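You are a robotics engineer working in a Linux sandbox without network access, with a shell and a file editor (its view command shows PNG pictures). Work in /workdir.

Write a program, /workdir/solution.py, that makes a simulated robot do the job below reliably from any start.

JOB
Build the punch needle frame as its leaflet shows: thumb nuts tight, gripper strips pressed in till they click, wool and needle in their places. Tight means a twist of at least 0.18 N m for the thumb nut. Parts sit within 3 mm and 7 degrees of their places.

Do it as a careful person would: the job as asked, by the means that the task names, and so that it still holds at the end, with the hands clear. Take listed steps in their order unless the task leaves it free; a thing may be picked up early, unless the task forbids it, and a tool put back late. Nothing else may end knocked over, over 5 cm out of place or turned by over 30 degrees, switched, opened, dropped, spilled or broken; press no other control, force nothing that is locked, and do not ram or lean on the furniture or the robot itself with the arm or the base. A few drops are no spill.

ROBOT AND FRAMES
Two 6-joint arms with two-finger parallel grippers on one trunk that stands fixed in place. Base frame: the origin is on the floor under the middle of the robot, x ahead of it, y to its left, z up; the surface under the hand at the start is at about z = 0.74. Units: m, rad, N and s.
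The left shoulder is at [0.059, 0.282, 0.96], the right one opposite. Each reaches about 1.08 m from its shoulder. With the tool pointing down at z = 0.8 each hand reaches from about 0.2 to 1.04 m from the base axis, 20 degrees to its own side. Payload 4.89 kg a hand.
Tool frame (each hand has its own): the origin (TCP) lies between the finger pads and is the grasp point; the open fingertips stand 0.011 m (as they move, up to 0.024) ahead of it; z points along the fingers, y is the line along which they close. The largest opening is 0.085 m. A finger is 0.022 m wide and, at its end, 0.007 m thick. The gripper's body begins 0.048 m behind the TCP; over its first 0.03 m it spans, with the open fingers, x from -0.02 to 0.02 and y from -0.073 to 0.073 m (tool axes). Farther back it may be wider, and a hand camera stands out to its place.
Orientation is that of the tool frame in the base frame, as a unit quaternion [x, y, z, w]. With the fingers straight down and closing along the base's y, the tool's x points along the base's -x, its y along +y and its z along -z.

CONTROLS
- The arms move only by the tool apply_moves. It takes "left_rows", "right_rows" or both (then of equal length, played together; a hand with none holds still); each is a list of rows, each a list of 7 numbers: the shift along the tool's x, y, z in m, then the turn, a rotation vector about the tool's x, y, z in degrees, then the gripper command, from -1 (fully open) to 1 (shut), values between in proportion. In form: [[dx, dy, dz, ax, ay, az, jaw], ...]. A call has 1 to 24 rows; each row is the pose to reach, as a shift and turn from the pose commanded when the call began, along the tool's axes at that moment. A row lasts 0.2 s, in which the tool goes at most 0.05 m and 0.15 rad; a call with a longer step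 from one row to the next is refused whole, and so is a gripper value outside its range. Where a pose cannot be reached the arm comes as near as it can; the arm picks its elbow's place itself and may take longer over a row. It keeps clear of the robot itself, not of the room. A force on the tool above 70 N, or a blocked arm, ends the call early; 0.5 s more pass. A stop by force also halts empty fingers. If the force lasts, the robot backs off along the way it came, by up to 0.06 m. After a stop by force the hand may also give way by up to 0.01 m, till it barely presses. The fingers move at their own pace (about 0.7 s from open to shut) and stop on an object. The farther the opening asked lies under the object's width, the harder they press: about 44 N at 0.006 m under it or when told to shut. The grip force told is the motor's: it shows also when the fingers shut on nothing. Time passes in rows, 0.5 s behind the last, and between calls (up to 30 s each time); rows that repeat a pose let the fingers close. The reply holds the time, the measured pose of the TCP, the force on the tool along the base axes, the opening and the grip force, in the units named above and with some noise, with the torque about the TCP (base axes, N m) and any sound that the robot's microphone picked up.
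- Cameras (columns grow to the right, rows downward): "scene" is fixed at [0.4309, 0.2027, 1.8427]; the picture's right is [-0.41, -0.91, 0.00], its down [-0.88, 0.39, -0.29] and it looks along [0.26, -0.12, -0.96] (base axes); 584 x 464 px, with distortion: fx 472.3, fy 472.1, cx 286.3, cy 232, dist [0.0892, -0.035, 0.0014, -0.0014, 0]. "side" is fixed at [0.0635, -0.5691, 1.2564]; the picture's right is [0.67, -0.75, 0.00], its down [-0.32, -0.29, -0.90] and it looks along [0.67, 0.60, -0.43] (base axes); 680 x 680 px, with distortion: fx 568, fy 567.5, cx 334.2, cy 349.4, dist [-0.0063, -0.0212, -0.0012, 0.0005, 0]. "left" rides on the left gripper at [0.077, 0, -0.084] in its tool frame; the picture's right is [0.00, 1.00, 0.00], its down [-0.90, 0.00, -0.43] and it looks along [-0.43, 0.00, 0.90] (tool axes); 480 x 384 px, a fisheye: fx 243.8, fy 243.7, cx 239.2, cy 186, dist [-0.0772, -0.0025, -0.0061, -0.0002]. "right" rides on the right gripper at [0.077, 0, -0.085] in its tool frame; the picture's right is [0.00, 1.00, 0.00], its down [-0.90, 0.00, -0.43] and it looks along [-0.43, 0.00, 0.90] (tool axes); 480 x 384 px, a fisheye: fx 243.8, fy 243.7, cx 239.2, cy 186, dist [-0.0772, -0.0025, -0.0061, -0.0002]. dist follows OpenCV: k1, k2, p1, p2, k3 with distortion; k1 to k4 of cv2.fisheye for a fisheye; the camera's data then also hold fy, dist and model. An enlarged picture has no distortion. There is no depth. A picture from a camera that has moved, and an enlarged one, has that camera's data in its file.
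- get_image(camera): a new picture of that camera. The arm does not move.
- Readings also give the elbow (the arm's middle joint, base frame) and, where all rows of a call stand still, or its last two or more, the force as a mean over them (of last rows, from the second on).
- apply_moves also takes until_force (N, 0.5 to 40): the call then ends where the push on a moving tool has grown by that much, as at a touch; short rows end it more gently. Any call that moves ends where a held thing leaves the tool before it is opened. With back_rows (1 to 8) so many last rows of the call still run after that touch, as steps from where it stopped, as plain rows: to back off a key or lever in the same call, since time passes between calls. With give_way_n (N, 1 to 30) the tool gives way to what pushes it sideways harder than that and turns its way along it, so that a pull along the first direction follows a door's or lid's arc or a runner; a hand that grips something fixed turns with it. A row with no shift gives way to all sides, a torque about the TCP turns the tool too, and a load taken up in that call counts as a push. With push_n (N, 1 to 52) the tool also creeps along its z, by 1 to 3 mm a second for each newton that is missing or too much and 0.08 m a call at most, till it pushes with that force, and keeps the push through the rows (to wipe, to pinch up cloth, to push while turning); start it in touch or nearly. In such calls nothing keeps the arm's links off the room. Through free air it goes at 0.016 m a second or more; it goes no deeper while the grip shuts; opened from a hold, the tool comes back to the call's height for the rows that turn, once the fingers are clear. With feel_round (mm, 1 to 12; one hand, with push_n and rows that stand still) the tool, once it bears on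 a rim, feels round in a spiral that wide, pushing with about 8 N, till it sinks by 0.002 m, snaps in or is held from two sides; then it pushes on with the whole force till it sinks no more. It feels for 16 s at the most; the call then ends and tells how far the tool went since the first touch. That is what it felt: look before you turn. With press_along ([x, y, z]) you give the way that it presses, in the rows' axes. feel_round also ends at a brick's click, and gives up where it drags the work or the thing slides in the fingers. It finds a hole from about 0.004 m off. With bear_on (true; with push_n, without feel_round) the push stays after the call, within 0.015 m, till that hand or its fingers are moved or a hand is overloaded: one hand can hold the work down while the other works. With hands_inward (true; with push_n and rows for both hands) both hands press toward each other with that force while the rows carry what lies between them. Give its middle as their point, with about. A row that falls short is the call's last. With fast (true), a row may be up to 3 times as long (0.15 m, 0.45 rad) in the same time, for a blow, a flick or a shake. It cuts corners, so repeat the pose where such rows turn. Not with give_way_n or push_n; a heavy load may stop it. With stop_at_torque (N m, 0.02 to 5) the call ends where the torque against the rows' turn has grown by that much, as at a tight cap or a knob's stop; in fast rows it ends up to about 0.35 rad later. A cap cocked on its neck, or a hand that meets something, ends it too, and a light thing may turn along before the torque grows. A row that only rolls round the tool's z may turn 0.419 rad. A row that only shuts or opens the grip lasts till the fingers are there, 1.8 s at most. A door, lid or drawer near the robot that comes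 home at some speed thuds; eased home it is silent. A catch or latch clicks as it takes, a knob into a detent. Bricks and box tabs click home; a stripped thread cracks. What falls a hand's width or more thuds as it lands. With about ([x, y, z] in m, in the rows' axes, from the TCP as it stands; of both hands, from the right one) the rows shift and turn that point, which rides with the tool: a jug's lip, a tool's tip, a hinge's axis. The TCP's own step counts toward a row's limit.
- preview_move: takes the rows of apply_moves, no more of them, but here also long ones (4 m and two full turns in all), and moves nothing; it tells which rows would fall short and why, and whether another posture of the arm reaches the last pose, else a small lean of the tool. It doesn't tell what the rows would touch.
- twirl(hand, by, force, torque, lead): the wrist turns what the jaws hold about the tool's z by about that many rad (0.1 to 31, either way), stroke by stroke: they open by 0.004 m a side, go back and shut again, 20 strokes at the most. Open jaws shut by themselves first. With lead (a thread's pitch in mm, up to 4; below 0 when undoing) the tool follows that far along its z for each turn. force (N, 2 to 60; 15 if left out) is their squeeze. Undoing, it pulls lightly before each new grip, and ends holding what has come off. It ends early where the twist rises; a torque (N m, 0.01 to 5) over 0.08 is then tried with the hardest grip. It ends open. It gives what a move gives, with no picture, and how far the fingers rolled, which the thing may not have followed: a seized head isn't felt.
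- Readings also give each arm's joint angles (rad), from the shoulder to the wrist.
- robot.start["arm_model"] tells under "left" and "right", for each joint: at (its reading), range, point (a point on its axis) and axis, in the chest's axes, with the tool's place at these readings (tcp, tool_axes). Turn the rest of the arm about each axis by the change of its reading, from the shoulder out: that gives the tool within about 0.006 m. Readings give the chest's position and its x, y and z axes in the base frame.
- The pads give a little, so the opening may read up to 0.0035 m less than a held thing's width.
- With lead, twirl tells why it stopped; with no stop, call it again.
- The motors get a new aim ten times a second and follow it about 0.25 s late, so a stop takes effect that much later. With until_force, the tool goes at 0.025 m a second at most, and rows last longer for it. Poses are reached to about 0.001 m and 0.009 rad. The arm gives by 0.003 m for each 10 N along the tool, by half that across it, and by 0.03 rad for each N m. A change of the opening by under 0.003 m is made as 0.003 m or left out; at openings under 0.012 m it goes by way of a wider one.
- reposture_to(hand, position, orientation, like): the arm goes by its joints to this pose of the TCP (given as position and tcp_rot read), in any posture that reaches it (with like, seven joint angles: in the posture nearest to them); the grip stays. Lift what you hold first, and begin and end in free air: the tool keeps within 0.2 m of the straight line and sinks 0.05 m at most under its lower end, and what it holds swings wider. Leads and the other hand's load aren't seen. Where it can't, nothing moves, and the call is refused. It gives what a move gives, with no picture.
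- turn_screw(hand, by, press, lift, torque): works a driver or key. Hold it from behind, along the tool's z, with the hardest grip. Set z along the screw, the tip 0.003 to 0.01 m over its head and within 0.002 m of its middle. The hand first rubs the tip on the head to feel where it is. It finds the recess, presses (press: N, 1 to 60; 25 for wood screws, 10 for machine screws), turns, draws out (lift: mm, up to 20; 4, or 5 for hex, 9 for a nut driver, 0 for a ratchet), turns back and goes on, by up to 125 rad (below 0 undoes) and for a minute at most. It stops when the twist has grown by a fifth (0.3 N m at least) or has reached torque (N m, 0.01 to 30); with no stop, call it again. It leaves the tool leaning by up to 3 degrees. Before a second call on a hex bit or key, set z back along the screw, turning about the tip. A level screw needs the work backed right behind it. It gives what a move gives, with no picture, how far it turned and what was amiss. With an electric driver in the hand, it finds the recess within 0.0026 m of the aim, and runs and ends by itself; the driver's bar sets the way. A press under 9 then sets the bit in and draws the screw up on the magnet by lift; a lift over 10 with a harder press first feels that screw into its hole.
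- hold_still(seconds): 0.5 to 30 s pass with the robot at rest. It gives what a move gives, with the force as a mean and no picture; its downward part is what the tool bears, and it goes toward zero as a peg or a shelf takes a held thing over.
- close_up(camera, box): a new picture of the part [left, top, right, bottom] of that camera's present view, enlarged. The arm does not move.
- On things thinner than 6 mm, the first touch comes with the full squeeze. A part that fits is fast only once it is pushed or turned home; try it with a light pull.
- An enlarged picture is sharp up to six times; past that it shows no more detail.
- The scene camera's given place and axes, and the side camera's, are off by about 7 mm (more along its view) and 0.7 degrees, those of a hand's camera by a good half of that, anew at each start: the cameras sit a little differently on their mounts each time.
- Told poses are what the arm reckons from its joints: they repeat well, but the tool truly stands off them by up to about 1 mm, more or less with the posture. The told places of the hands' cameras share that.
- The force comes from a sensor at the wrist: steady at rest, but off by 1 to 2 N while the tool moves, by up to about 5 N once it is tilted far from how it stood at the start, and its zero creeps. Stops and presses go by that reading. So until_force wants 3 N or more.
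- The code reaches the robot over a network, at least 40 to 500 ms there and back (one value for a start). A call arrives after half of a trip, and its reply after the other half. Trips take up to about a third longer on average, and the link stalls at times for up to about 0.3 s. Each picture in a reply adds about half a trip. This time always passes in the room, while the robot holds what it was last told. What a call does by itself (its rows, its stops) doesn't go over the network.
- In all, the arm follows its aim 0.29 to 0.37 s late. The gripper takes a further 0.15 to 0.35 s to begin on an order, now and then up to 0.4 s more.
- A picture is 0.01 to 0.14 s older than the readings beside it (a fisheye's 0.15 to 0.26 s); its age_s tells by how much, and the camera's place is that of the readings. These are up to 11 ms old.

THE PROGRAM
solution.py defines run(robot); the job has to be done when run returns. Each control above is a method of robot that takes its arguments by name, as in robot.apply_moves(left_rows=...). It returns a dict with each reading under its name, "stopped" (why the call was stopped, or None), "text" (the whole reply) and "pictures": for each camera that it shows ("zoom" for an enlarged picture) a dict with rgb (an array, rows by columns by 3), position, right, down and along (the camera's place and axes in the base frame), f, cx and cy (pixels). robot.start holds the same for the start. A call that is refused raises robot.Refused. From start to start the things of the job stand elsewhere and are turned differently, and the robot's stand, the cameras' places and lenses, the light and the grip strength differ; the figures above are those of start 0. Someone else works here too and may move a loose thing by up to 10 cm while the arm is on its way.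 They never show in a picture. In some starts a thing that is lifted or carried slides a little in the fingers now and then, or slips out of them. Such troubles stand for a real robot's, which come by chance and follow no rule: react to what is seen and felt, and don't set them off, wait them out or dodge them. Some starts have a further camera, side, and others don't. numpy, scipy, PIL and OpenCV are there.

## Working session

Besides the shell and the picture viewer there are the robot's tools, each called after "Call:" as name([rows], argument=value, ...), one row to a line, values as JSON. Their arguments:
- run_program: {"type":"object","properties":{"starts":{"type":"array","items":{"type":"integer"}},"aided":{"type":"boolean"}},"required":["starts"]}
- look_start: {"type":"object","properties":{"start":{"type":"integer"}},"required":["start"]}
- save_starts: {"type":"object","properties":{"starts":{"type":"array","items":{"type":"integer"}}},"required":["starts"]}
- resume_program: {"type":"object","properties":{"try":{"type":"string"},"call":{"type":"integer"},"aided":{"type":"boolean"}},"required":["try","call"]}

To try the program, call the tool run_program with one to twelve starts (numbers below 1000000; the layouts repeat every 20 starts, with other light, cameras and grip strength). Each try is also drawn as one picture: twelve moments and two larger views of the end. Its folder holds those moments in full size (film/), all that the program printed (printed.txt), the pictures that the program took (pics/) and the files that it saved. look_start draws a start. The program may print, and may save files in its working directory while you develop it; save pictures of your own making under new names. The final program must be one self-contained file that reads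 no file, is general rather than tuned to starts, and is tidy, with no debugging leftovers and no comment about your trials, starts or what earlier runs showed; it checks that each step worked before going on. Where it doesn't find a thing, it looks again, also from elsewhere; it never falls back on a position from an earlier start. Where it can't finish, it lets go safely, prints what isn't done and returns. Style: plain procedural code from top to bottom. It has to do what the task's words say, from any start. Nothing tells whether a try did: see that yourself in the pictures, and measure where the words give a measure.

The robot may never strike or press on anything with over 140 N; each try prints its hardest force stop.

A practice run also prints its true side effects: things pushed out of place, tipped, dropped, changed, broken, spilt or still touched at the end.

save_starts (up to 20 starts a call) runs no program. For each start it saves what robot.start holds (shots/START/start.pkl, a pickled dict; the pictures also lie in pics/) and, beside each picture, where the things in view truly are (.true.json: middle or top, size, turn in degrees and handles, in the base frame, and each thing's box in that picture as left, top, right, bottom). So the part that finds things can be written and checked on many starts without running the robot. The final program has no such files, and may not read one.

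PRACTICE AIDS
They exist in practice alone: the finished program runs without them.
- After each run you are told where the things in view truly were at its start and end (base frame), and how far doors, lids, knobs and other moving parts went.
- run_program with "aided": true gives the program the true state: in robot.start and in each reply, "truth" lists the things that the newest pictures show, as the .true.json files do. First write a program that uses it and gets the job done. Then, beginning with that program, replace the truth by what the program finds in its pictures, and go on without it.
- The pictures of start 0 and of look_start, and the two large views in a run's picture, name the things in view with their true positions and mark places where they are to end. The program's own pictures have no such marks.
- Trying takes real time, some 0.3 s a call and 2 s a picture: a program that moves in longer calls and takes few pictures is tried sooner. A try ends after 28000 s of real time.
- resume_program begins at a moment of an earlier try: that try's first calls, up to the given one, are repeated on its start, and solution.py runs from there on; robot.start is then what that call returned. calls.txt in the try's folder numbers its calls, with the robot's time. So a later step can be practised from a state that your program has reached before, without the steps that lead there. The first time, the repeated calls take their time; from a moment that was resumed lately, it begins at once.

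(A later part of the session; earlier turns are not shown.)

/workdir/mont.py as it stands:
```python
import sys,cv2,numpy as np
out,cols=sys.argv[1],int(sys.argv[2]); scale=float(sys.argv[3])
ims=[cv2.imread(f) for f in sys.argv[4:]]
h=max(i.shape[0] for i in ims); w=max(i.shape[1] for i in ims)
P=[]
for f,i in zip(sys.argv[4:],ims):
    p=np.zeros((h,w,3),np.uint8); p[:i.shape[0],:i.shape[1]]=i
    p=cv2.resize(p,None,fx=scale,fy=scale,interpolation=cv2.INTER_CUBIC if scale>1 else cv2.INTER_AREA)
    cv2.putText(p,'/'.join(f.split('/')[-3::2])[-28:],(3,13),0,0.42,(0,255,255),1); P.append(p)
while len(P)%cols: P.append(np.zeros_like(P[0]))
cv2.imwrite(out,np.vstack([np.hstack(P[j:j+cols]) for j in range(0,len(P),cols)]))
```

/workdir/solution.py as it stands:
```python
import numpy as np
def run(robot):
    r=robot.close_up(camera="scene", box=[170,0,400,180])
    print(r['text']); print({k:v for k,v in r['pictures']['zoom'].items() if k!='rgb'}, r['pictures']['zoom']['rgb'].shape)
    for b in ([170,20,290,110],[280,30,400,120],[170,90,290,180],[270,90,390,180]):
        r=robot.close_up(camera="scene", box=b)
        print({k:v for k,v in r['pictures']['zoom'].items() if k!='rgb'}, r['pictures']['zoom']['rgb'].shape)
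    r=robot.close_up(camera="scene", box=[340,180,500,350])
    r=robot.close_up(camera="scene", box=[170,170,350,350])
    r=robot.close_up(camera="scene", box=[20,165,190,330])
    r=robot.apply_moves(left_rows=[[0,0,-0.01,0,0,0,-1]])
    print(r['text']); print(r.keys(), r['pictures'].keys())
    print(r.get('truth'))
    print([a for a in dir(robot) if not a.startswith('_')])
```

View /workdir/pics/a.png

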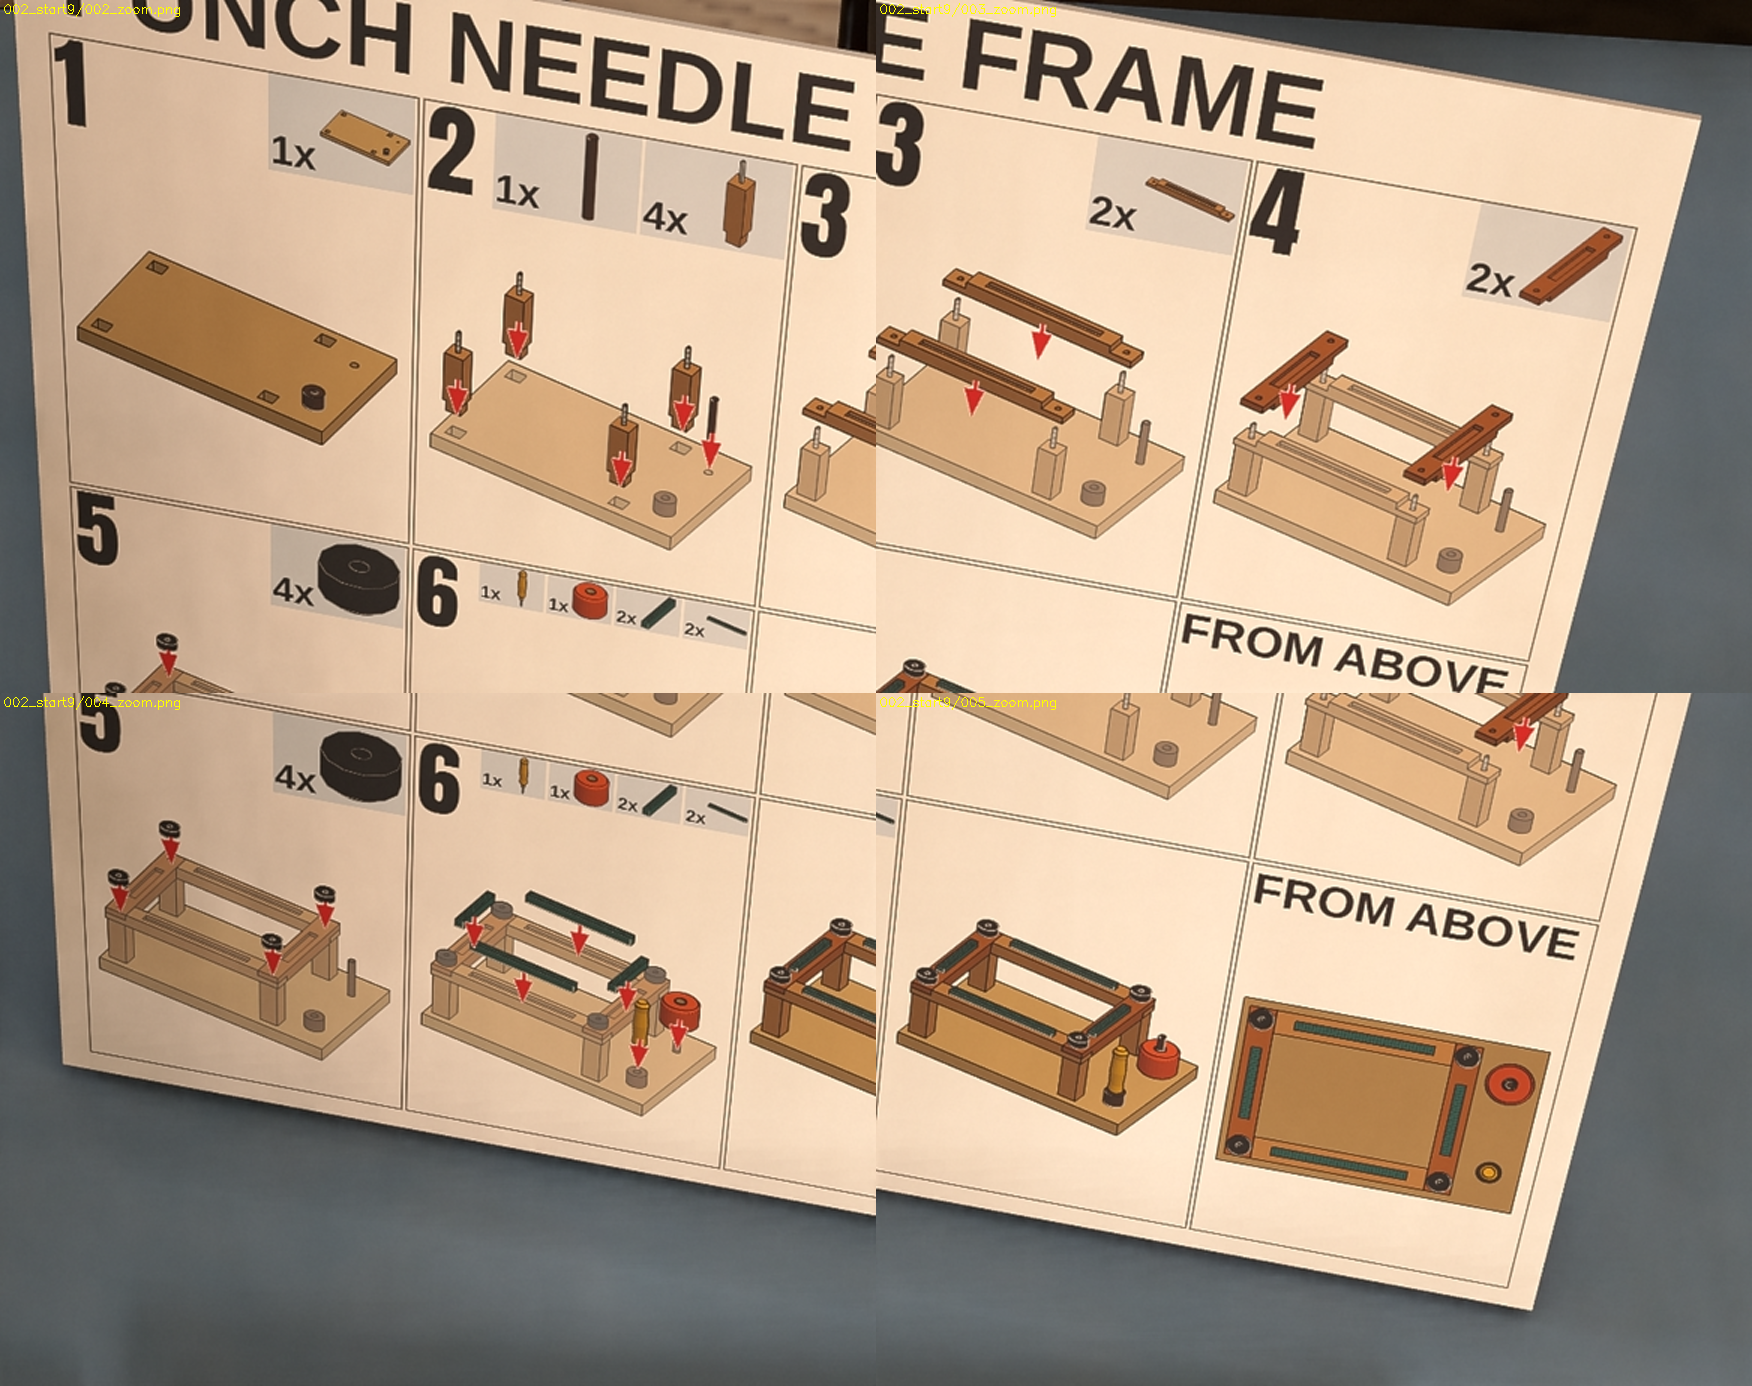

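View /workdir/pics/b.png

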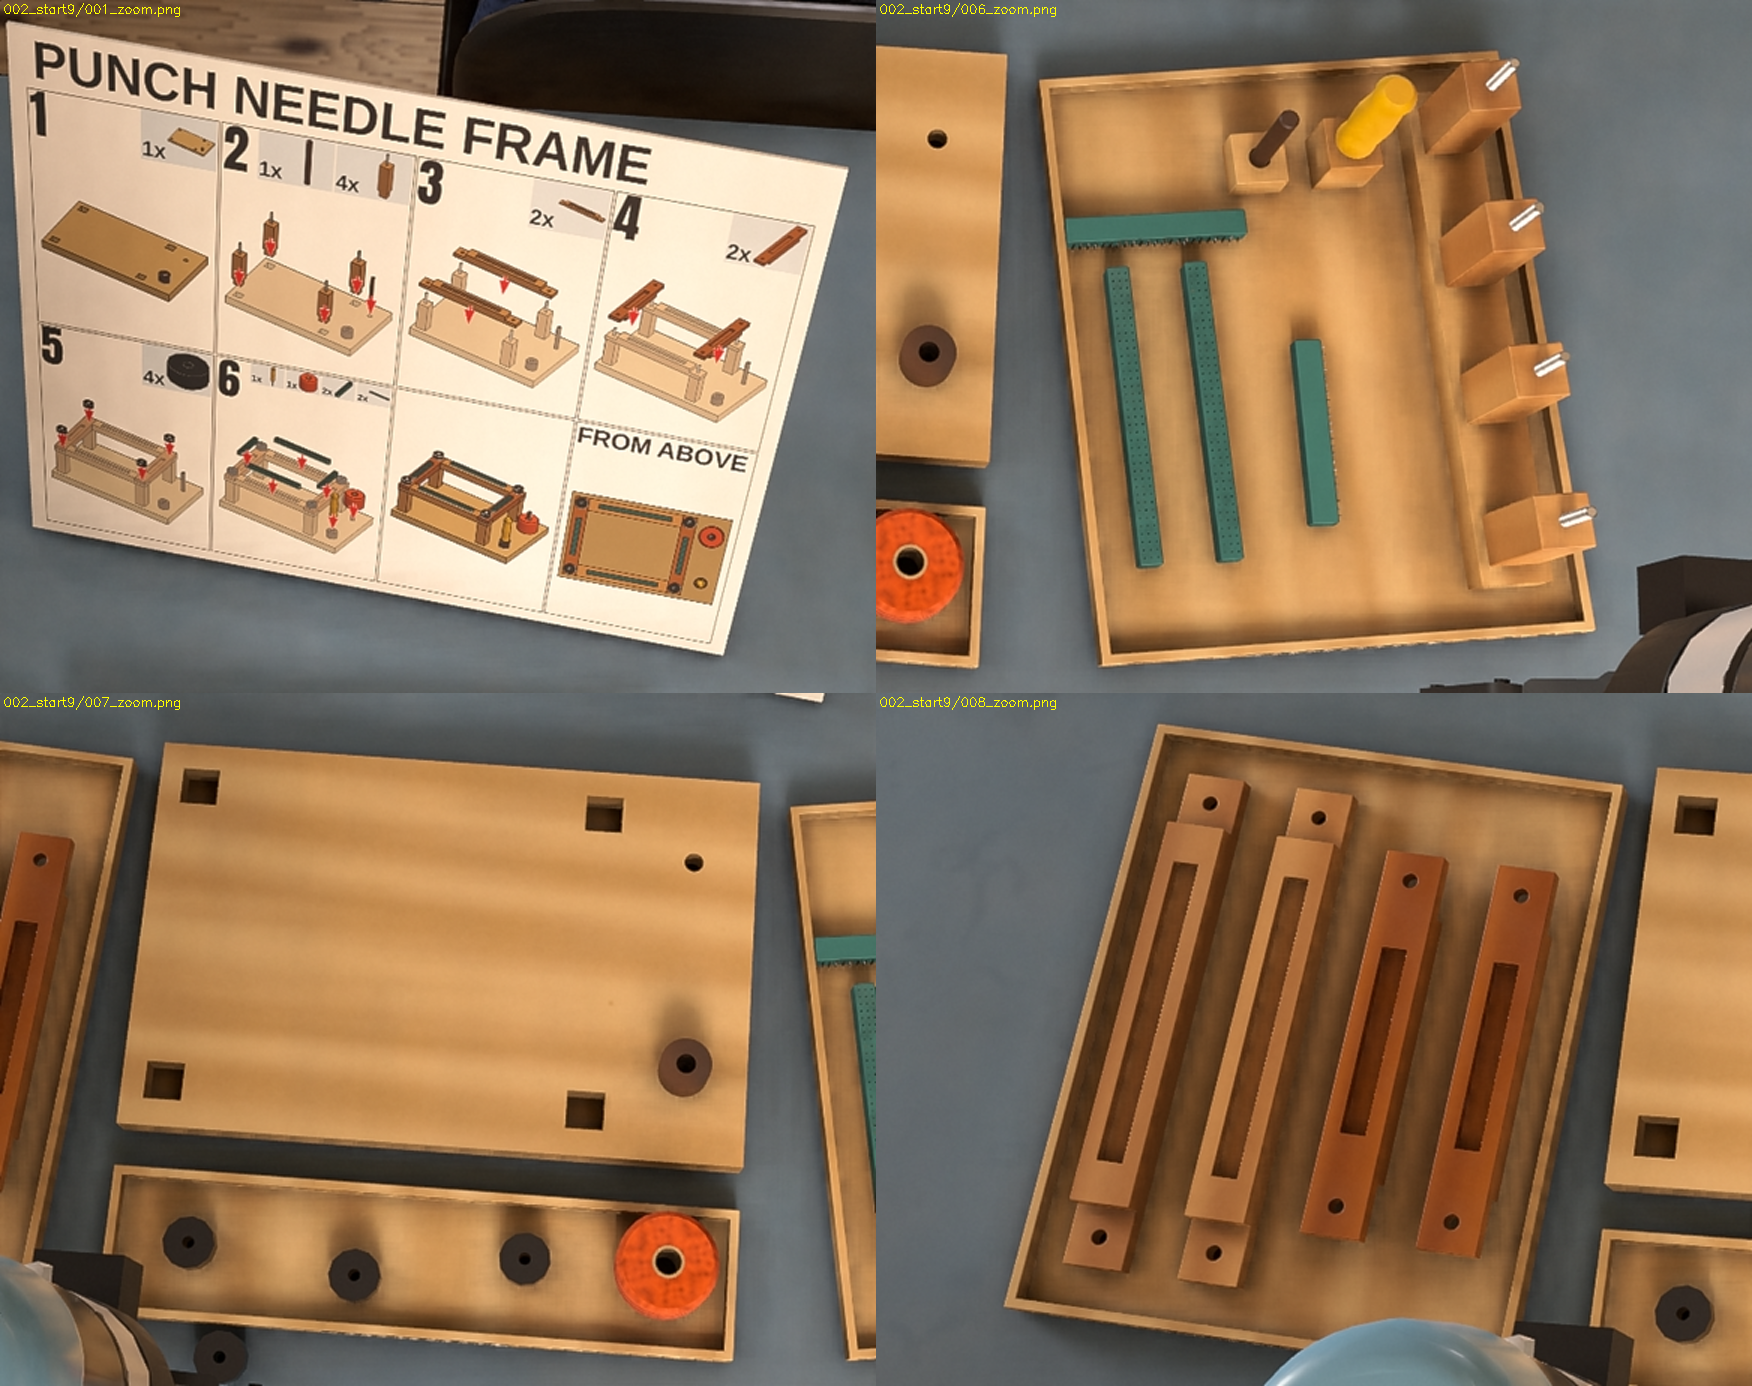

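```bash
mkdir -p /workdir/dev && cd /workdir/dev && cat > lib0.py <<'E'
import numpy as np, cv2, pickle
from scipy.spatial.transform import Rotation as Rot
S={}
def Rz(a): return Rot.from_rotvec([0,0,a]).as_matrix()
def Rv(v): return Rot.from_rotvec(v).as_matrix()
DOWN=np.diag([-1.,1,-1])
def note(r):
    if 'left_position' in r: S['r']=r
    if 'truth' in r and r['truth']: S['truth']=r['truth']
    return r
def init(robot):
    S['robot']=robot; note(robot.start); S['jaw']={'left':-1,'right':-1}
def pose(h):
    r=S['r']; return np.array(r[h+'_position']), Rot.from_quat(r[h+'_tcp_rot']).as_matrix()
def jaw_for(w): return float(np.clip(1-2*w/0.085,-1,1))
def rows_to(h,p,R,jaw,step=0.04,astep=0.14,nmin=1):
    p0,R0=pose(h); d=R0.T@(np.array(p)-p0); rv=Rot.from_matrix(R0.T@R).as_rotvec()
    n=int(max(nmin,np.ceil(np.linalg.norm(d)/step),np.ceil(np.linalg.norm(rv)/astep)))
    return [[*map(float,d*k/n),*map(float,np.degrees(rv)*k/n),jaw] for k in range(1,n+1)]
def go(h,p,R=None,w=None,step=0.04,**kw):
    if w is not None: S['jaw'][h]=jaw_for(w)
    if R is None: R=pose(h)[1]
    while True:
        rows=rows_to(h,p,R,S['jaw'][h],step)
        r=note(S['robot'].apply_moves(**{h+'_rows':rows[:24]},**kw))
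        if len(rows)<=24 or r['stopped']: return r
def still(h,n=2,w=None,**kw):
    if w is not None: S['jaw'][h]=jaw_for(w)
    return note(S['robot'].apply_moves(**{h+'_rows':[[0,0,0,0,0,0,S['jaw'][h]]]*n},**kw))
def project(c,P):
    P=np.atleast_2d(P)-c['position']; X=np.stack([P@c['right'],P@c['down'],P@c['along']],1)
    K=np.array([[c['f'],0,c['cx']],[0,c.get('fy',c['f']),c['cy']],[0,0,1.]])
    if c.get('model')=='fisheye':
        return cv2.fisheye.projectPoints(X[None],np.zeros(3),np.zeros(3),K,np.array(c['dist']))[0][0]
    return cv2.projectPoints(X,np.zeros(3),np.zeros(3),K,np.array(c.get('dist',np.zeros(5)),float))[0][:,0]
def handcam(h):
    c=dict(S['robot'].start['pictures'][h]); p,R=pose(h)
    c.update(position=p+R@[0.077,0,-0.0845],right=R@[0,1,0],down=R@[-0.9023,0,-0.4311],along=R@[-0.4311,0,0.9023]); return c
def zoom(cam,P,size=None,pad=5):
    c=handcam(cam) if cam in('left','right') else S['robot'].start['pictures'][cam]
    uv=project(c,np.array(P,float)); lo=uv.min(0)-pad; hi=uv.max(0)+pad
    if size: m=(lo+hi)/2; lo=m-[size/2,size*0.4]; hi=m+[size/2,size*0.4]
    H,W=c['rgb'].shape[:2]
    box=[int(max(0,lo[0])),int(max(0,lo[1])),int(min(W,hi[0])),int(min(H,hi[1]))]
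    r=S['robot'].close_up(camera=cam,box=box); return r['pictures']['zoom']
def things(n): return [t for t in S['truth'] if t['name']==n]
def brief(r,h):
    ls=[l for l in r['text'].split('\n') if not l.startswith(('left' if h=='right' else 'right','chest')) and 'elbow' not in l and 'allow' not in l and 'joint ang' not in l]
    print(' | '.join(ls).replace(h+'_',''), '| STOP:',r['stopped'])
E
cat > e1.py <<'E'
def run(robot):
    init(robot)
    legs=np.array([t['centre'] for t in things('frame leg')]); m=legs.mean(0)
    go('right',[0.35,-0.5,1.1],DOWN)
    P=[[m[0]+a,m[1]+b,0.75] for a in(-0.24,0.12) for b in(-0.05,0.26)]
    zoom('scene',P)
E
cat lib0.py e1.py > ../solution.py
```

```text
(no output)
```

Call:
run_program(starts=[0,1,2,3,4,5,6,7,8,10,11,12], aided=true)

```text
start 0: the program ran to its end; ended at 3 s after 2 calls; force stops 0; side effects: none; picture: runs/003_start0/film.png
truly, at the start (base frame, m): frame base middle [0.799, 0.06, 0.763], turned -88.0 degrees; frame leg middle [0.61, -0.349, 0.813], turned -90.0 degrees; frame leg middle [0.682, -0.349, 0.813], turned -90.0 degrees; frame leg middle [0.754, -0.348, 0.813], turned -90.0 degrees; frame leg middle [0.826, -0.348, 0.813], turned -90.0 degrees; long rail middle [0.754, 0.491, 0.756], turned -11.0 degrees; long rail middle [0.743, 0.434, 0.756], turned -11.0 degrees; short rail middle [0.721, 0.389, 0.756], turned 166.0 degrees; short rail middle [0.721, 0.321, 0.756], turned -11.0 degrees; wool spindle middle [0.818, -0.248, 0.791], turned -90.0 degrees; rug wool cake middle [0.609, -0.042, 0.767], turned -59.0 degrees; rug needle middle [0.818, -0.293, 0.809], turned -90.0 degrees; thumb nut middle [0.623, 0.197, 0.754], turned -94.0 degrees; thumb nut middle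 [0.561, 0.1, 0.748], turned 41.0 degrees; thumb nut middle [0.638, 0.106, 0.754], turned 159.0 degrees; thumb nut middle [0.612, 0.024, 0.754], turned -94.0 degrees
truly, at the end (base frame, m): frame base middle [0.799, 0.06, 0.763], turned -88.0 degrees; frame leg middle [0.61, -0.349, 0.813], turned -90.0 degrees; frame leg middle [0.682, -0.349, 0.813], turned -90.0 degrees; frame leg middle [0.754, -0.348, 0.813], turned -90.0 degrees; frame leg middle [0.826, -0.348, 0.813], turned -90.0 degrees; long rail middle [0.754, 0.491, 0.756], turned -11.0 degrees; long rail middle [0.743, 0.434, 0.756], turned -11.0 degrees; short rail middle [0.721, 0.389, 0.756], turned 166.0 degrees; short rail middle [0.721, 0.321, 0.756], turned -11.0 degrees; wool spindle middle [0.818, -0.248, 0.791], turned -90.0 degrees; rug wool cake middle [0.609, -0.042, 0.767], turned -59.0 degrees; rug needle middle [0.818, -0.293, 0.809], turned -90.0 degrees; thumb nut middle [0.623, 0.197, 0.754], turned -94.0 degrees; thumb nut middle [0.561, 0.1, 0.748], turned 41.0 degrees; thumb nut middle [0.638, 0.106, 0.754], turned 159.0 degrees; thumb nut middle [0.612, 0.024, 0.754], turned -94.0 degrees

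start 1: the program ran to its end; ended at 4 s after 2 calls; force stops 0; side effects: none; picture: runs/003_start1/film.png
truly, at the start (base frame, m): frame base middle [0.757, 0.162, 0.763], turned -91.0 degrees; frame leg middle [0.595, -0.271, 0.813], turned -83.0 degrees; frame leg middle [0.667, -0.262, 0.813], turned -83.0 degrees; frame leg middle [0.738, -0.253, 0.813], turned -83.0 degrees; frame leg middle [0.81, -0.245, 0.813], turned -83.0 degrees; long rail middle [0.721, 0.601, 0.756], turned -10.0 degrees; long rail middle [0.711, 0.544, 0.756], turned -10.0 degrees; short rail middle [0.701, 0.487, 0.756], turned -10.0 degrees; short rail middle [0.691, 0.43, 0.756], turned -10.0 degrees; wool spindle middle [0.79, -0.146, 0.791], turned -83.0 degrees; rug wool cake middle [0.543, 0.056, 0.767], turned -98.0 degrees; rug needle middle [0.795, -0.191, 0.809], turned -83.0 degrees; thumb nut middle [0.565, 0.325, 0.754], turned 10.0 degrees; thumb nut middle [0.564, 0.262, 0.754], turned -10.0 degrees; thumb nut middle [0.587, 0.21, 0.754], turned 118.0 degrees; thumb nut middle [0.555, 0.136, 0.754], turned -98.0 degrees
truly, at the end (base frame, m): frame base middle [0.757, 0.162, 0.763], turned -91.0 degrees; frame leg middle [0.595, -0.271, 0.813], turned -83.0 degrees; frame leg middle [0.667, -0.262, 0.813], turned -83.0 degrees; frame leg middle [0.738, -0.253, 0.813], turned -83.0 degrees; frame leg middle [0.81, -0.245, 0.813], turned -83.0 degrees; long rail middle [0.721, 0.601, 0.756], turned -10.0 degrees; long rail middle [0.711, 0.544, 0.756], turned -10.0 degrees; short rail middle [0.701, 0.487, 0.756], turned -10.0 degrees; short rail middle [0.691, 0.43, 0.756], turned -10.0 degrees; wool spindle middle [0.79, -0.146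, 0.791], turned -83.0 degrees; rug wool cake middle [0.543, 0.056, 0.767], turned -98.0 degrees; rug needle middle [0.795, -0.191, 0.809], turned -83.0 degrees; thumb nut middle [0.565, 0.325, 0.754], turned 10.0 degrees; thumb nut middle [0.564, 0.262, 0.754], turned -10.0 degrees; thumb nut middle [0.587, 0.21, 0.754], turned 118.0 degrees; thumb nut middle [0.555, 0.136, 0.754], turned -98.0 degrees

start 2: the program ran to its end; ended at 3 s after 2 calls; force stops 0; side effects: none; picture: runs/003_start2/film.png
truly, at the start (base frame, m): frame base middle [0.749, 0.208, 0.763], turned -93.0 degrees; frame leg middle [0.574, -0.195, 0.813], turned -90.0 degrees; frame leg middle [0.646, -0.195, 0.813], turned -90.0 degrees; frame leg middle [0.718, -0.195, 0.813], turned -90.0 degrees; frame leg middle [0.79, -0.195, 0.813], turned -90.0 degrees; long rail middle [0.708, 0.662, 0.756], turned -12.0 degrees; long rail middle [0.696, 0.605, 0.756], turned -12.0 degrees; short rail middle [0.684, 0.548, 0.756], turned -12.0 degrees; short rail middle [0.697, 0.484, 0.756], turned -15.0 degrees; wool spindle middle [0.782, -0.095, 0.791], turned -90.0 degrees; rug wool cake middle [0.551, 0.092, 0.767], turned -87.0 degrees; rug needle middle [0.782, -0.14, 0.809], turned -90.0 degrees; thumb nut middle [0.548, 0.345, 0.754], turned 141.0 degrees; thumb nut middle [0.539, 0.288, 0.754], turned -87.0 degrees; thumb nut middle [0.534, 0.245, 0.754], turned -166.0 degrees; thumb nut middle [0.546, 0.172, 0.754], turned -87.0 degrees
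truly, at the end (base frame, m): frame base middle [0.749, 0.208, 0.763], turned -93.0 degrees; frame leg middle [0.574, -0.195, 0.813], turned -90.0 degrees; frame leg middle [0.646, -0.195, 0.813], turned -90.0 degrees; frame leg middle [0.718, -0.195, 0.813], turned -90.0 degrees; frame leg middle [0.79, -0.195, 0.813], turned -90.0 degrees; long rail middle [0.708, 0.662, 0.756], turned -12.0 degrees; long rail middle [0.696, 0.605, 0.756], turned -12.0 degrees; short rail middle [0.684, 0.548, 0.756], turned -12.0 degrees; short rail middle [0.697, 0.484, 0.756], turned -15.0 degrees; wool spindle middle [0.782, -0.095, 0.791], turned -90.0 degrees; rug wool cake middle [0.551, 0.092, 0.767], turned -87.0 degrees; rug needle middle [0.782, -0.14, 0.809], turned -90.0 degrees; thumb nut middle [0.548, 0.345, 0.754], turned 141.0 degrees; thumb nut middle [0.539, 0.288, 0.754], turned -87.0 degrees; thumb nut middle [0.534, 0.245, 0.754], turned -166.0 degrees; thumb nut middle [0.546, 0.172, 0.754], turned -87.0 degrees

start 3: the program ran to its end; ended at 4 s after 2 calls; force stops 0; side effects: none; picture: runs/003_start3/film.png
truly, at the start (base frame, m): frame base middle [0.664, 0.203, 0.763], turned -90.0 degrees; frame leg middle [0.495, -0.211, 0.813], turned -87.0 degrees; frame leg middle [0.567, -0.208, 0.813], turned -87.0 degrees; frame leg middle [0.638, -0.205, 0.813], turned -87.0 degrees; frame leg middle [0.71, -0.202, 0.813], turned -87.0 degrees; long rail middle [0.623, 0.611, 0.756], turned 1.0 degrees; long rail middle [0.624, 0.553, 0.756], turned 1.0 degrees; short rail middle [0.625, 0.495, 0.756], turned 1.0 degrees; short rail middle [0.657, 0.441, 0.756], turned 0.0 degrees; wool spindle middle [0.698, -0.102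, 0.791], turned -87.0 degrees; rug wool cake middle [0.466, 0.085, 0.767], turned -92.0 degrees; rug needle middle [0.7, -0.147, 0.809], turned -87.0 degrees; thumb nut middle [0.472, 0.34, 0.754], turned -92.0 degrees; thumb nut middle [0.471, 0.282, 0.754], turned -92.0 degrees; thumb nut middle [0.489, 0.234, 0.754], turned -135.0 degrees; thumb nut middle [0.484, 0.155, 0.754], turned 98.0 degrees
truly, at the end (base frame, m): frame base middle [0.664, 0.203, 0.763], turned -90.0 degrees; frame leg middle [0.495, -0.211, 0.813], turned -87.0 degrees; frame leg middle [0.567, -0.208, 0.813], turned -87.0 degrees; frame leg middle [0.638, -0.205, 0.813], turned -87.0 degrees; frame leg middle [0.71, -0.202, 0.813], turned -87.0 degrees; long rail middle [0.623, 0.611, 0.756], turned 1.0 degrees; long rail middle [0.624, 0.553, 0.756], turned 1.0 degrees; short rail middle [0.625, 0.495, 0.756], turned 1.0 degrees; short rail middle [0.657, 0.441, 0.756], turned 0.0 degrees; wool spindle middle [0.698, -0.102, 0.791], turned -87.0 degrees; rug wool cake middle [0.466, 0.085, 0.767], turned -92.0 degrees; rug needle middle [0.7, -0.147, 0.809], turned -87.0 degrees; thumb nut middle [0.472, 0.34, 0.754], turned -92.0 degrees; thumb nut middle [0.471, 0.282, 0.754], turned -92.0 degrees; thumb nut middle [0.489, 0.234, 0.754], turned -135.0 degrees; thumb nut middle [0.484, 0.155, 0.754], turned 98.0 degrees

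start 4: the program ran to its end; ended at 3 s after 2 calls; force stops 0; side effects: none; picture: runs/003_start4/film.png
truly, at the start (base frame, m): frame base middle [0.698, 0.014, 0.763], turned -91.0 degrees; frame leg middle [0.528, -0.396, 0.813], turned -90.0 degrees; frame leg middle [0.6, -0.396, 0.813], turned -90.0 degrees; frame leg middle [0.672, -0.395, 0.813], turned -90.0 degrees; frame leg middle [0.744, -0.395, 0.813], turned -90.0 degrees; long rail middle [0.648, 0.433, 0.756], turned 5.0 degrees; long rail middle [0.653, 0.375, 0.756], turned 5.0 degrees; short rail middle [0.658, 0.318, 0.756], turned 5.0 degrees; short rail middle [0.663, 0.26, 0.756], turned 5.0 degrees; wool spindle middle [0.735, -0.295, 0.791], turned -90.0 degrees; rug wool cake middle [0.511, -0.098, 0.767], turned -91.0 degrees; rug needle middle [0.735, -0.34, 0.809], turned -90.0 degrees; thumb nut middle [0.457, 0.107, 0.748], turned 43.0 degrees; thumb nut middle [0.515, 0.099, 0.754], turned -91.0 degrees; thumb nut middle [0.513, 0.041, 0.754], turned -91.0 degrees; thumb nut middle [0.512, -0.017, 0.754], turned -91.0 degrees
truly, at the end (base frame, m): frame base middle [0.698, 0.014, 0.763], turned -91.0 degrees; frame leg middle [0.528, -0.396, 0.813], turned -90.0 degrees; frame leg middle [0.6, -0.396, 0.813], turned -90.0 degrees; frame leg middle [0.672, -0.395, 0.813], turned -90.0 degrees; frame leg middle [0.744, -0.395, 0.813], turned -90.0 degrees; long rail middle [0.648, 0.433, 0.756], turned 5.0 degrees; long rail middle [0.653, 0.375, 0.756], turned 5.0 degrees; short rail middle [0.658, 0.318, 0.756], turned 5.0 degrees; short rail middle [0.663, 0.26, 0.756], turned 5.0 degrees; wool spindle middle [0.735, -0.295, 0.791],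 turned -90.0 degrees; rug wool cake middle [0.511, -0.098, 0.767], turned -91.0 degrees; rug needle middle [0.735, -0.34, 0.809], turned -90.0 degrees; thumb nut middle [0.457, 0.107, 0.748], turned 43.0 degrees; thumb nut middle [0.515, 0.099, 0.754], turned -91.0 degrees; thumb nut middle [0.513, 0.041, 0.754], turned -91.0 degrees; thumb nut middle [0.512, -0.017, 0.754], turned -91.0 degrees

start 5: the program ran to its end; ended at 3 s after 2 calls; force stops 0; side effects: none; picture: runs/003_start5/film.png
truly, at the start (base frame, m): frame base middle [0.631, 0.108, 0.763], turned -90.0 degrees; frame leg middle [0.47, -0.325, 0.813], turned -83.0 degrees; frame leg middle [0.541, -0.316, 0.813], turned -83.0 degrees; frame leg middle [0.613, -0.307, 0.813], turned -83.0 degrees; frame leg middle [0.684, -0.299, 0.813], turned -83.0 degrees; long rail middle [0.572, 0.541, 0.756], turned 7.0 degrees; long rail middle [0.579, 0.483, 0.756], turned 7.0 degrees; short rail middle [0.585, 0.426, 0.756], turned 7.0 degrees; short rail middle [0.592, 0.368, 0.756], turned 7.0 degrees; wool spindle middle [0.664, -0.2, 0.791], turned -83.0 degrees; rug wool cake middle [0.46, -0.01, 0.767], turned -90.0 degrees; rug needle middle [0.669, -0.245, 0.809], turned -83.0 degrees; thumb nut middle [0.46, 0.245, 0.754], turned -90.0 degrees; thumb nut middle [0.476, 0.119, 0.754], turned -135.0 degrees; thumb nut middle [0.402, 0.06, 0.748], turned -170.0 degrees; thumb nut middle [0.466, 0.182, 0.754], turned -162.0 degrees
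truly, at the end (base frame, m): frame base middle [0.631, 0.108, 0.763], turned -90.0 degrees; frame leg middle [0.47, -0.325, 0.813], turned -83.0 degrees; frame leg middle [0.541, -0.316, 0.813], turned -83.0 degrees; frame leg middle [0.613, -0.307, 0.813], turned -83.0 degrees; frame leg middle [0.684, -0.299, 0.813], turned -83.0 degrees; long rail middle [0.572, 0.541, 0.756], turned 7.0 degrees; long rail middle [0.579, 0.483, 0.756], turned 7.0 degrees; short rail middle [0.585, 0.426, 0.756], turned 7.0 degrees; short rail middle [0.592, 0.368, 0.756], turned 7.0 degrees; wool spindle middle [0.664, -0.2, 0.791], turned -83.0 degrees; rug wool cake middle [0.46, -0.01, 0.767], turned -90.0 degrees; rug needle middle [0.669, -0.245, 0.809], turned -83.0 degrees; thumb nut middle [0.46, 0.245, 0.754], turned -90.0 degrees; thumb nut middle [0.476, 0.119, 0.754], turned -135.0 degrees; thumb nut middle [0.402, 0.06, 0.748], turned -170.0 degrees; thumb nut middle [0.466, 0.182, 0.754], turned -162.0 degrees

start 6: the program ran to its end; ended at 3 s after 2 calls; force stops 0; side effects: none; picture: runs/003_start6/film.png
truly, at the start (base frame, m): frame base middle [0.769, 0.161, 0.763], turned -89.0 degrees; frame leg middle [0.559, -0.255, 0.813], turned -86.0 degrees; frame leg middle [0.631, -0.25, 0.813], turned -86.0 degrees; frame leg middle [0.703, -0.246, 0.813], turned -86.0 degrees; frame leg middle [0.775, -0.241, 0.813], turned -86.0 degrees; long rail middle [0.66, 0.607, 0.756], turned 5.0 degrees; long rail middle [0.664, 0.549, 0.756], turned 5.0 degrees; short rail middle [0.669, 0.492, 0.756], turned 5.0 degrees; short rail middle [0.674, 0.434, 0.756], turned 5.0 degrees; wool spindle middle [0.761, -0.142, 0.791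], turned -86.0 degrees; rug wool cake middle [0.577, 0.047, 0.767], turned -82.0 degrees; rug needle middle [0.763, -0.187, 0.809], turned -86.0 degrees; thumb nut middle [0.564, 0.289, 0.754], turned 91.0 degrees; thumb nut middle [0.551, 0.243, 0.754], turned -82.0 degrees; thumb nut middle [0.578, 0.2, 0.754], turned 47.0 degrees; thumb nut middle [0.549, 0.107, 0.754], turned 33.0 degrees
truly, at the end (base frame, m): frame base middle [0.769, 0.161, 0.763], turned -89.0 degrees; frame leg middle [0.559, -0.255, 0.813], turned -86.0 degrees; frame leg middle [0.631, -0.25, 0.813], turned -86.0 degrees; frame leg middle [0.703, -0.246, 0.813], turned -86.0 degrees; frame leg middle [0.775, -0.241, 0.813], turned -86.0 degrees; long rail middle [0.66, 0.607, 0.756], turned 5.0 degrees; long rail middle [0.664, 0.549, 0.756], turned 5.0 degrees; short rail middle [0.669, 0.492, 0.756], turned 5.0 degrees; short rail middle [0.674, 0.434, 0.756], turned 5.0 degrees; wool spindle middle [0.761, -0.142, 0.791], turned -86.0 degrees; rug wool cake middle [0.577, 0.047, 0.767], turned -82.0 degrees; rug needle middle [0.763, -0.187, 0.809], turned -86.0 degrees; thumb nut middle [0.564, 0.289, 0.754], turned 91.0 degrees; thumb nut middle [0.551, 0.243, 0.754], turned -82.0 degrees; thumb nut middle [0.578, 0.2, 0.754], turned 47.0 degrees; thumb nut middle [0.549, 0.107, 0.754], turned 33.0 degrees

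start 7: the program ran to its end; ended at 3 s after 2 calls; force stops 0; side effects: none; picture: runs/003_start7/film.png
truly, at the start (base frame, m): frame base middle [0.629, 0.114, 0.763], turned -91.0 degrees; frame leg middle [0.501, -0.291, 0.813], turned -91.0 degrees; frame leg middle [0.573, -0.292, 0.813], turned -91.0 degrees; frame leg middle [0.645, -0.293, 0.813], turned -91.0 degrees; frame leg middle [0.717, -0.294, 0.813], turned -91.0 degrees; long rail middle [0.592, 0.565, 0.756], turned 5.0 degrees; long rail middle [0.597, 0.507, 0.756], turned 5.0 degrees; short rail middle [0.602, 0.449, 0.756], turned 5.0 degrees; short rail middle [0.608, 0.392, 0.756], turned 5.0 degrees; wool spindle middle [0.71, -0.193, 0.791], turned -91.0 degrees; rug wool cake middle [0.46, -0.01, 0.767], turned -90.0 degrees; rug needle middle [0.71, -0.238, 0.809], turned -91.0 degrees; thumb nut middle [0.473, 0.235, 0.754], turned 166.0 degrees; thumb nut middle [0.47, 0.179, 0.754], turned 17.0 degrees; thumb nut middle [0.46, 0.129, 0.754], turned -90.0 degrees; thumb nut middle [0.461, 0.054, 0.754], turned -145.0 degrees
truly, at the end (base frame, m): frame base middle [0.629, 0.114, 0.763], turned -91.0 degrees; frame leg middle [0.501, -0.291, 0.813], turned -91.0 degrees; frame leg middle [0.573, -0.292, 0.813], turned -91.0 degrees; frame leg middle [0.645, -0.293, 0.813], turned -91.0 degrees; frame leg middle [0.717, -0.294, 0.813], turned -91.0 degrees; long rail middle [0.592, 0.565, 0.756], turned 5.0 degrees; long rail middle [0.597, 0.507, 0.756], turned 5.0 degrees; short rail middle [0.602, 0.449, 0.756], turned 5.0 degrees; short rail middle [0.608, 0.392, 0.756], turned 5.0 degrees; wool spindle middle [0.71, -0.193, 0.791],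 turned -91.0 degrees; rug wool cake middle [0.46, -0.01, 0.767], turned -90.0 degrees; rug needle middle [0.71, -0.238, 0.809], turned -91.0 degrees; thumb nut middle [0.473, 0.235, 0.754], turned 166.0 degrees; thumb nut middle [0.47, 0.179, 0.754], turned 17.0 degrees; thumb nut middle [0.46, 0.129, 0.754], turned -90.0 degrees; thumb nut middle [0.461, 0.054, 0.754], turned -145.0 degrees

start 8: the program ran to its end; ended at 4 s after 2 calls; force stops 0; side effects: none; picture: runs/003_start8/film.png
truly, at the start (base frame, m): frame base middle [0.79, 0.011, 0.763], turned -87.0 degrees; frame leg middle [0.661, -0.412, 0.813], turned -87.0 degrees; frame leg middle [0.733, -0.408, 0.813], turned -87.0 degrees; frame leg middle [0.805, -0.405, 0.813], turned -87.0 degrees; frame leg middle [0.876, -0.402, 0.813], turned -87.0 degrees; long rail middle [0.711, 0.461, 0.756], turned 23.0 degrees; long rail middle [0.734, 0.408, 0.756], turned 23.0 degrees; short rail middle [0.756, 0.354, 0.756], turned 23.0 degrees; short rail middle [0.779, 0.301, 0.756], turned 23.0 degrees; wool spindle middle [0.864, -0.302, 0.791], turned -87.0 degrees; rug wool cake middle [0.602, -0.127, 0.767], turned -175.0 degrees; rug needle middle [0.866, -0.347, 0.809], turned -87.0 degrees; thumb nut middle [0.593, 0.04, 0.754], turned 75.0 degrees; thumb nut middle [0.61, 0.087, 0.754], turned -90.0 degrees; thumb nut middle [0.554, 0.106, 0.748], turned -20.0 degrees; thumb nut middle [0.61, -0.029, 0.754], turned -90.0 degrees
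truly, at the end (base frame, m): frame base middle [0.79, 0.011, 0.763], turned -87.0 degrees; frame leg middle [0.661, -0.412, 0.813], turned -87.0 degrees; frame leg middle [0.733, -0.408, 0.813], turned -87.0 degrees; frame leg middle [0.805, -0.405, 0.813], turned -87.0 degrees; frame leg middle [0.876, -0.402, 0.813], turned -87.0 degrees; long rail middle [0.711, 0.461, 0.756], turned 23.0 degrees; long rail middle [0.734, 0.408, 0.756], turned 23.0 degrees; short rail middle [0.756, 0.354, 0.756], turned 23.0 degrees; short rail middle [0.779, 0.301, 0.756], turned 23.0 degrees; wool spindle middle [0.864, -0.302, 0.791], turned -87.0 degrees; rug wool cake middle [0.602, -0.127, 0.767], turned -175.0 degrees; rug needle middle [0.866, -0.347, 0.809], turned -87.0 degrees; thumb nut middle [0.593, 0.04, 0.754], turned 75.0 degrees; thumb nut middle [0.61, 0.087, 0.754], turned -90.0 degrees; thumb nut middle [0.554, 0.106, 0.748], turned -20.0 degrees; thumb nut middle [0.61, -0.029, 0.754], turned -90.0 degrees

start 10: the program ran to its end; ended at 3 s after 2 calls; force stops 0; side effects: none; picture: runs/003_start10/film.png
truly, at the start (base frame, m): frame base middle [0.795, 0.103, 0.763], turned -89.0 degrees; frame leg middle [0.624, -0.295, 0.813], turned -90.0 degrees; frame leg middle [0.696, -0.295, 0.813], turned -90.0 degrees; frame leg middle [0.768, -0.295, 0.813], turned -90.0 degrees; frame leg middle [0.84, -0.295, 0.813], turned -90.0 degrees; long rail middle [0.76, 0.522, 0.756], turned 1.0 degrees; long rail middle [0.761, 0.464, 0.756], turned 1.0 degrees; short rail middle [0.761, 0.406, 0.756], turned 1.0 degrees; short rail middle [0.762, 0.348, 0.756], turned 1.0 degrees; wool spindle middle [0.832, -0.195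, 0.791], turned -90.0 degrees; rug wool cake middle [0.6, 0.002, 0.767], turned -93.0 degrees; rug needle middle [0.832, -0.24, 0.809], turned -90.0 degrees; thumb nut middle [0.612, 0.257, 0.754], turned -93.0 degrees; thumb nut middle [0.609, 0.199, 0.754], turned -93.0 degrees; thumb nut middle [0.606, 0.141, 0.754], turned -93.0 degrees; thumb nut middle [0.603, 0.083, 0.754], turned -93.0 degrees
truly, at the end (base frame, m): frame base middle [0.795, 0.103, 0.763], turned -89.0 degrees; frame leg middle [0.624, -0.295, 0.813], turned -90.0 degrees; frame leg middle [0.696, -0.295, 0.813], turned -90.0 degrees; frame leg middle [0.768, -0.295, 0.813], turned -90.0 degrees; frame leg middle [0.84, -0.295, 0.813], turned -90.0 degrees; long rail middle [0.76, 0.522, 0.756], turned 1.0 degrees; long rail middle [0.761, 0.464, 0.756], turned 1.0 degrees; short rail middle [0.761, 0.406, 0.756], turned 1.0 degrees; short rail middle [0.762, 0.348, 0.756], turned 1.0 degrees; wool spindle middle [0.832, -0.195, 0.791], turned -90.0 degrees; rug wool cake middle [0.6, 0.002, 0.767], turned -93.0 degrees; rug needle middle [0.832, -0.24, 0.809], turned -90.0 degrees; thumb nut middle [0.612, 0.257, 0.754], turned -93.0 degrees; thumb nut middle [0.609, 0.199, 0.754], turned -93.0 degrees; thumb nut middle [0.606, 0.141, 0.754], turned -93.0 degrees; thumb nut middle [0.603, 0.083, 0.754], turned -93.0 degrees

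start 11: the program ran to its end; ended at 4 s after 2 calls; force stops 0; side effects: none; picture: runs/003_start11/film.png
truly, at the start (base frame, m): frame base middle [0.689, 0.204, 0.763], turned -89.0 degrees; frame leg middle [0.512, -0.218, 0.813], turned -86.0 degrees; frame leg middle [0.584, -0.213, 0.813], turned -86.0 degrees; frame leg middle [0.656, -0.208, 0.813], turned -86.0 degrees; frame leg middle [0.728, -0.203, 0.813], turned -86.0 degrees; long rail middle [0.631, 0.665, 0.756], turned 14.0 degrees; long rail middle [0.645, 0.609, 0.756], turned 14.0 degrees; short rail middle [0.66, 0.553, 0.756], turned 14.0 degrees; short rail middle [0.674, 0.497, 0.756], turned 14.0 degrees; wool spindle middle [0.713, -0.104, 0.791], turned -86.0 degrees; rug wool cake middle [0.51, 0.09, 0.767], turned -90.0 degrees; rug needle middle [0.716, -0.149, 0.809], turned -86.0 degrees; thumb nut middle [0.51, 0.345, 0.754], turned -90.0 degrees; thumb nut middle [0.453, 0.321, 0.748], turned -106.0 degrees; thumb nut middle [0.51, 0.229, 0.754], turned -90.0 degrees; thumb nut middle [0.51, 0.171, 0.754], turned -90.0 degrees
truly, at the end (base frame, m): frame base middle [0.689, 0.204, 0.763], turned -89.0 degrees; frame leg middle [0.512, -0.218, 0.813], turned -86.0 degrees; frame leg middle [0.584, -0.213, 0.813], turned -86.0 degrees; frame leg middle [0.656, -0.208, 0.813], turned -86.0 degrees; frame leg middle [0.728, -0.203, 0.813], turned -86.0 degrees; long rail middle [0.631, 0.665, 0.756], turned 14.0 degrees; long rail middle [0.645, 0.609, 0.756], turned 14.0 degrees; short rail middle [0.66, 0.553, 0.756], turned 14.0 degrees; short rail middle [0.674, 0.497, 0.756], turned 14.0 degrees; wool spindle middle [0.713, -0.104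, 0.791], turned -86.0 degrees; rug wool cake middle [0.51, 0.09, 0.767], turned -90.0 degrees; rug needle middle [0.716, -0.149, 0.809], turned -86.0 degrees; thumb nut middle [0.51, 0.345, 0.754], turned -90.0 degrees; thumb nut middle [0.453, 0.321, 0.748], turned -106.0 degrees; thumb nut middle [0.51, 0.229, 0.754], turned -90.0 degrees; thumb nut middle [0.51, 0.171, 0.754], turned -90.0 degrees

start 12: the program ran to its end; ended at 4 s after 2 calls; force stops 0; side effects: none; picture: runs/003_start12/film.png
truly, at the start (base frame, m): frame base middle [0.801, 0.206, 0.763], turned -88.0 degrees; frame leg middle [0.607, -0.198, 0.813], turned -91.0 degrees; frame leg middle [0.679, -0.199, 0.813], turned -91.0 degrees; frame leg middle [0.751, -0.2, 0.813], turned -91.0 degrees; frame leg middle [0.823, -0.201, 0.813], turned -91.0 degrees; long rail middle [0.725, 0.618, 0.756], turned 2.0 degrees; long rail middle [0.728, 0.56, 0.756], turned 2.0 degrees; short rail middle [0.73, 0.502, 0.756], turned 2.0 degrees; short rail middle [0.733, 0.445, 0.756], turned 2.0 degrees; wool spindle middle [0.817, -0.101, 0.791], turned -91.0 degrees; rug wool cake middle [0.61, 0.09, 0.767], turned -90.0 degrees; rug needle middle [0.816, -0.146, 0.809], turned -91.0 degrees; thumb nut middle [0.61, 0.345, 0.754], turned -90.0 degrees; thumb nut middle [0.624, 0.302, 0.754], turned -8.0 degrees; thumb nut middle [0.593, 0.186, 0.754], turned -156.0 degrees; thumb nut middle [0.553, 0.326, 0.748], turned -129.0 degrees
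truly, at the end (base frame, m): frame base middle [0.801, 0.206, 0.763], turned -88.0 degrees; frame leg middle [0.607, -0.198, 0.813], turned -91.0 degrees; frame leg middle [0.679, -0.199, 0.813], turned -91.0 degrees; frame leg middle [0.751, -0.2, 0.813], turned -91.0 degrees; frame leg middle [0.823, -0.201, 0.813], turned -91.0 degrees; long rail middle [0.725, 0.618, 0.756], turned 2.0 degrees; long rail middle [0.728, 0.56, 0.756], turned 2.0 degrees; short rail middle [0.73, 0.502, 0.756], turned 2.0 degrees; short rail middle [0.733, 0.445, 0.756], turned 2.0 degrees; wool spindle middle [0.817, -0.101, 0.791], turned -91.0 degrees; rug wool cake middle [0.61, 0.09, 0.767], turned -90.0 degrees; rug needle middle [0.816, -0.146, 0.809], turned -91.0 degrees; thumb nut middle [0.61, 0.345, 0.754], turned -90.0 degrees; thumb nut middle [0.624, 0.302, 0.754], turned -8.0 degrees; thumb nut middle [0.593, 0.186, 0.754], turned -156.0 degrees; thumb nut middle [0.553, 0.326, 0.748], turned -129.0 degrees
```

```bash
cd /workdir; python3 mont.py pics/a.png 4 0.8 $(for i in 0 1 2 3 4 5 6 7 8 10 11 12; do echo runs/003_start$i/pics/001_zoom.png; done); python3 - <<'E'
import json,glob
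for i in range(13,20):
    T=json.load(open(f'shots/{i}/pics/000_scene.true.json'))['things']
    print(i,' '.join(f"{t['name'].split()[-1] if 'rail' not in t['name'] else t['name'][:2]}{t['centre'][:2]}{int(t['yaw'])}"+(f"T{t['tilt']}z{t['centre'][2]}" if t['tilt'] else '') for t in T if t['name'] in('frame base','long rail','short rail','wool spindle') or t['tilt']))
E
```

```text
13 base[0.787, 0.218]-91 lo[0.718, 0.645]-2 lo[0.716, 0.587]-2 sh[0.713, 0.529]-2 sh[0.711, 0.471]-2 spindle[0.866, -0.096]-91
14 base[0.856, 0.161]-91 lo[0.746, 0.59]1 lo[0.747, 0.532]1 sh[0.748, 0.474]1 sh[0.749, 0.416]1 spindle[0.862, -0.15]-80
15 base[0.644, 0.106]-90 lo[0.592, 0.545]5 lo[0.597, 0.487]5 sh[0.602, 0.429]5 sh[0.607, 0.371]5 spindle[0.678, -0.202]-90
16 base[0.682, 0.21]-90 lo[0.615, 0.651]-6 lo[0.61, 0.593]-6 sh[0.604, 0.535]-6 sh[0.598, 0.478]-6 spindle[0.732, -0.095]-90
17 base[0.638, 0.158]-89 lo[0.59, 0.611]-12 lo[0.578, 0.555]-12 sh[0.486, 0.507]167 sh[0.553, 0.442]-12 spindle[0.671, -0.145]-89
18 base[0.749, 0.114]-90 lo[0.712, 0.536]-9 lo[0.703, 0.478]-9 sh[0.694, 0.421]-9 sh[0.685, 0.364]-9 spindle[0.801, -0.192]-89
19 base[0.804, 0.163]-89 lo[0.779, 0.597]-2 lo[0.777, 0.539]-2 sh[0.775, 0.481]-2 sh[0.774, 0.423]-2 spindle[0.848, -0.149]-93[ WARN:0@0.009] global loadsave.cpp:275 findDecoder imread_('runs/003_start0/pics/001_zoom.png'): can't open/read file: check file path/integrity
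[ WARN:0@0.009] global loadsave.cpp:275 findDecoder imread_('runs/003_start1/pics/001_zoom.png'): can't open/read file: check file path/integrity
[ WARN:0@0.009] global loadsave.cpp:275 findDecoder imread_('runs/003_start2/pics/001_zoom.png'): can't open/read file: check file path/integrity
[ WARN:0@0.009] global loadsave.cpp:275 findDecoder imread_('runs/003_start3/pics/001_zoom.png'): can't open/read file: check file path/integrity
[ WARN:0@0.009] global loadsave.cpp:275 findDecoder imread_('runs/003_start4/pics/001_zoom.png'): can't open/read file: check file path/integrity
[ WARN:0@0.009] global loadsave.cpp:275 findDecoder imread_('runs/003_start5/pics/001_zoom.png'): can't open/read file: check file path/integrity
[ WARN:0@0.009] global loadsave.cpp:275 findDecoder imread_('runs/003_start6/pics/001_zoom.png'): can't open/read file: check file path/integrity
[ WARN:0@0.009] global loadsave.cpp:275 findDecoder imread_('runs/003_start7/pics/001_zoom.png'): can't open/read file: check file path/integrity
[ WARN:0@0.009] global loadsave.cpp:275 findDecoder imread_('runs/003_start8/pics/001_zoom.png'): can't open/read file: check file path/integrity
[ WARN:0@0.009] global loadsave.cpp:275 findDecoder imread_('runs/003_start10/pics/001_zoom.png'): can't open/read file: check file path/integrity
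[ WARN:0@0.009] global loadsave.cpp:275 findDecoder imread_('runs/003_start11/pics/001_zoom.png'): can't open/read file: check file path/integrity
[ WARN:0@0.009] global loadsave.cpp:275 findDecoder imread_('runs/003_start12/pics/001_zoom.png'): can't open/read file: check file path/integrity
Traceback (most recent call last):
  File "/workdir/mont.py", line 4, in <module>
    h=max(i.shape[0] for i in ims); w=max(i.shape[1] for i in ims)
  File "/workdir/mont.py", line 4, in <genexpr>
    h=max(i.shape[0] for i in ims); w=max(i.shape[1] for i in ims)
          ^^^^^^^
AttributeError: 'NoneType' object has no attribute 'shape'
```

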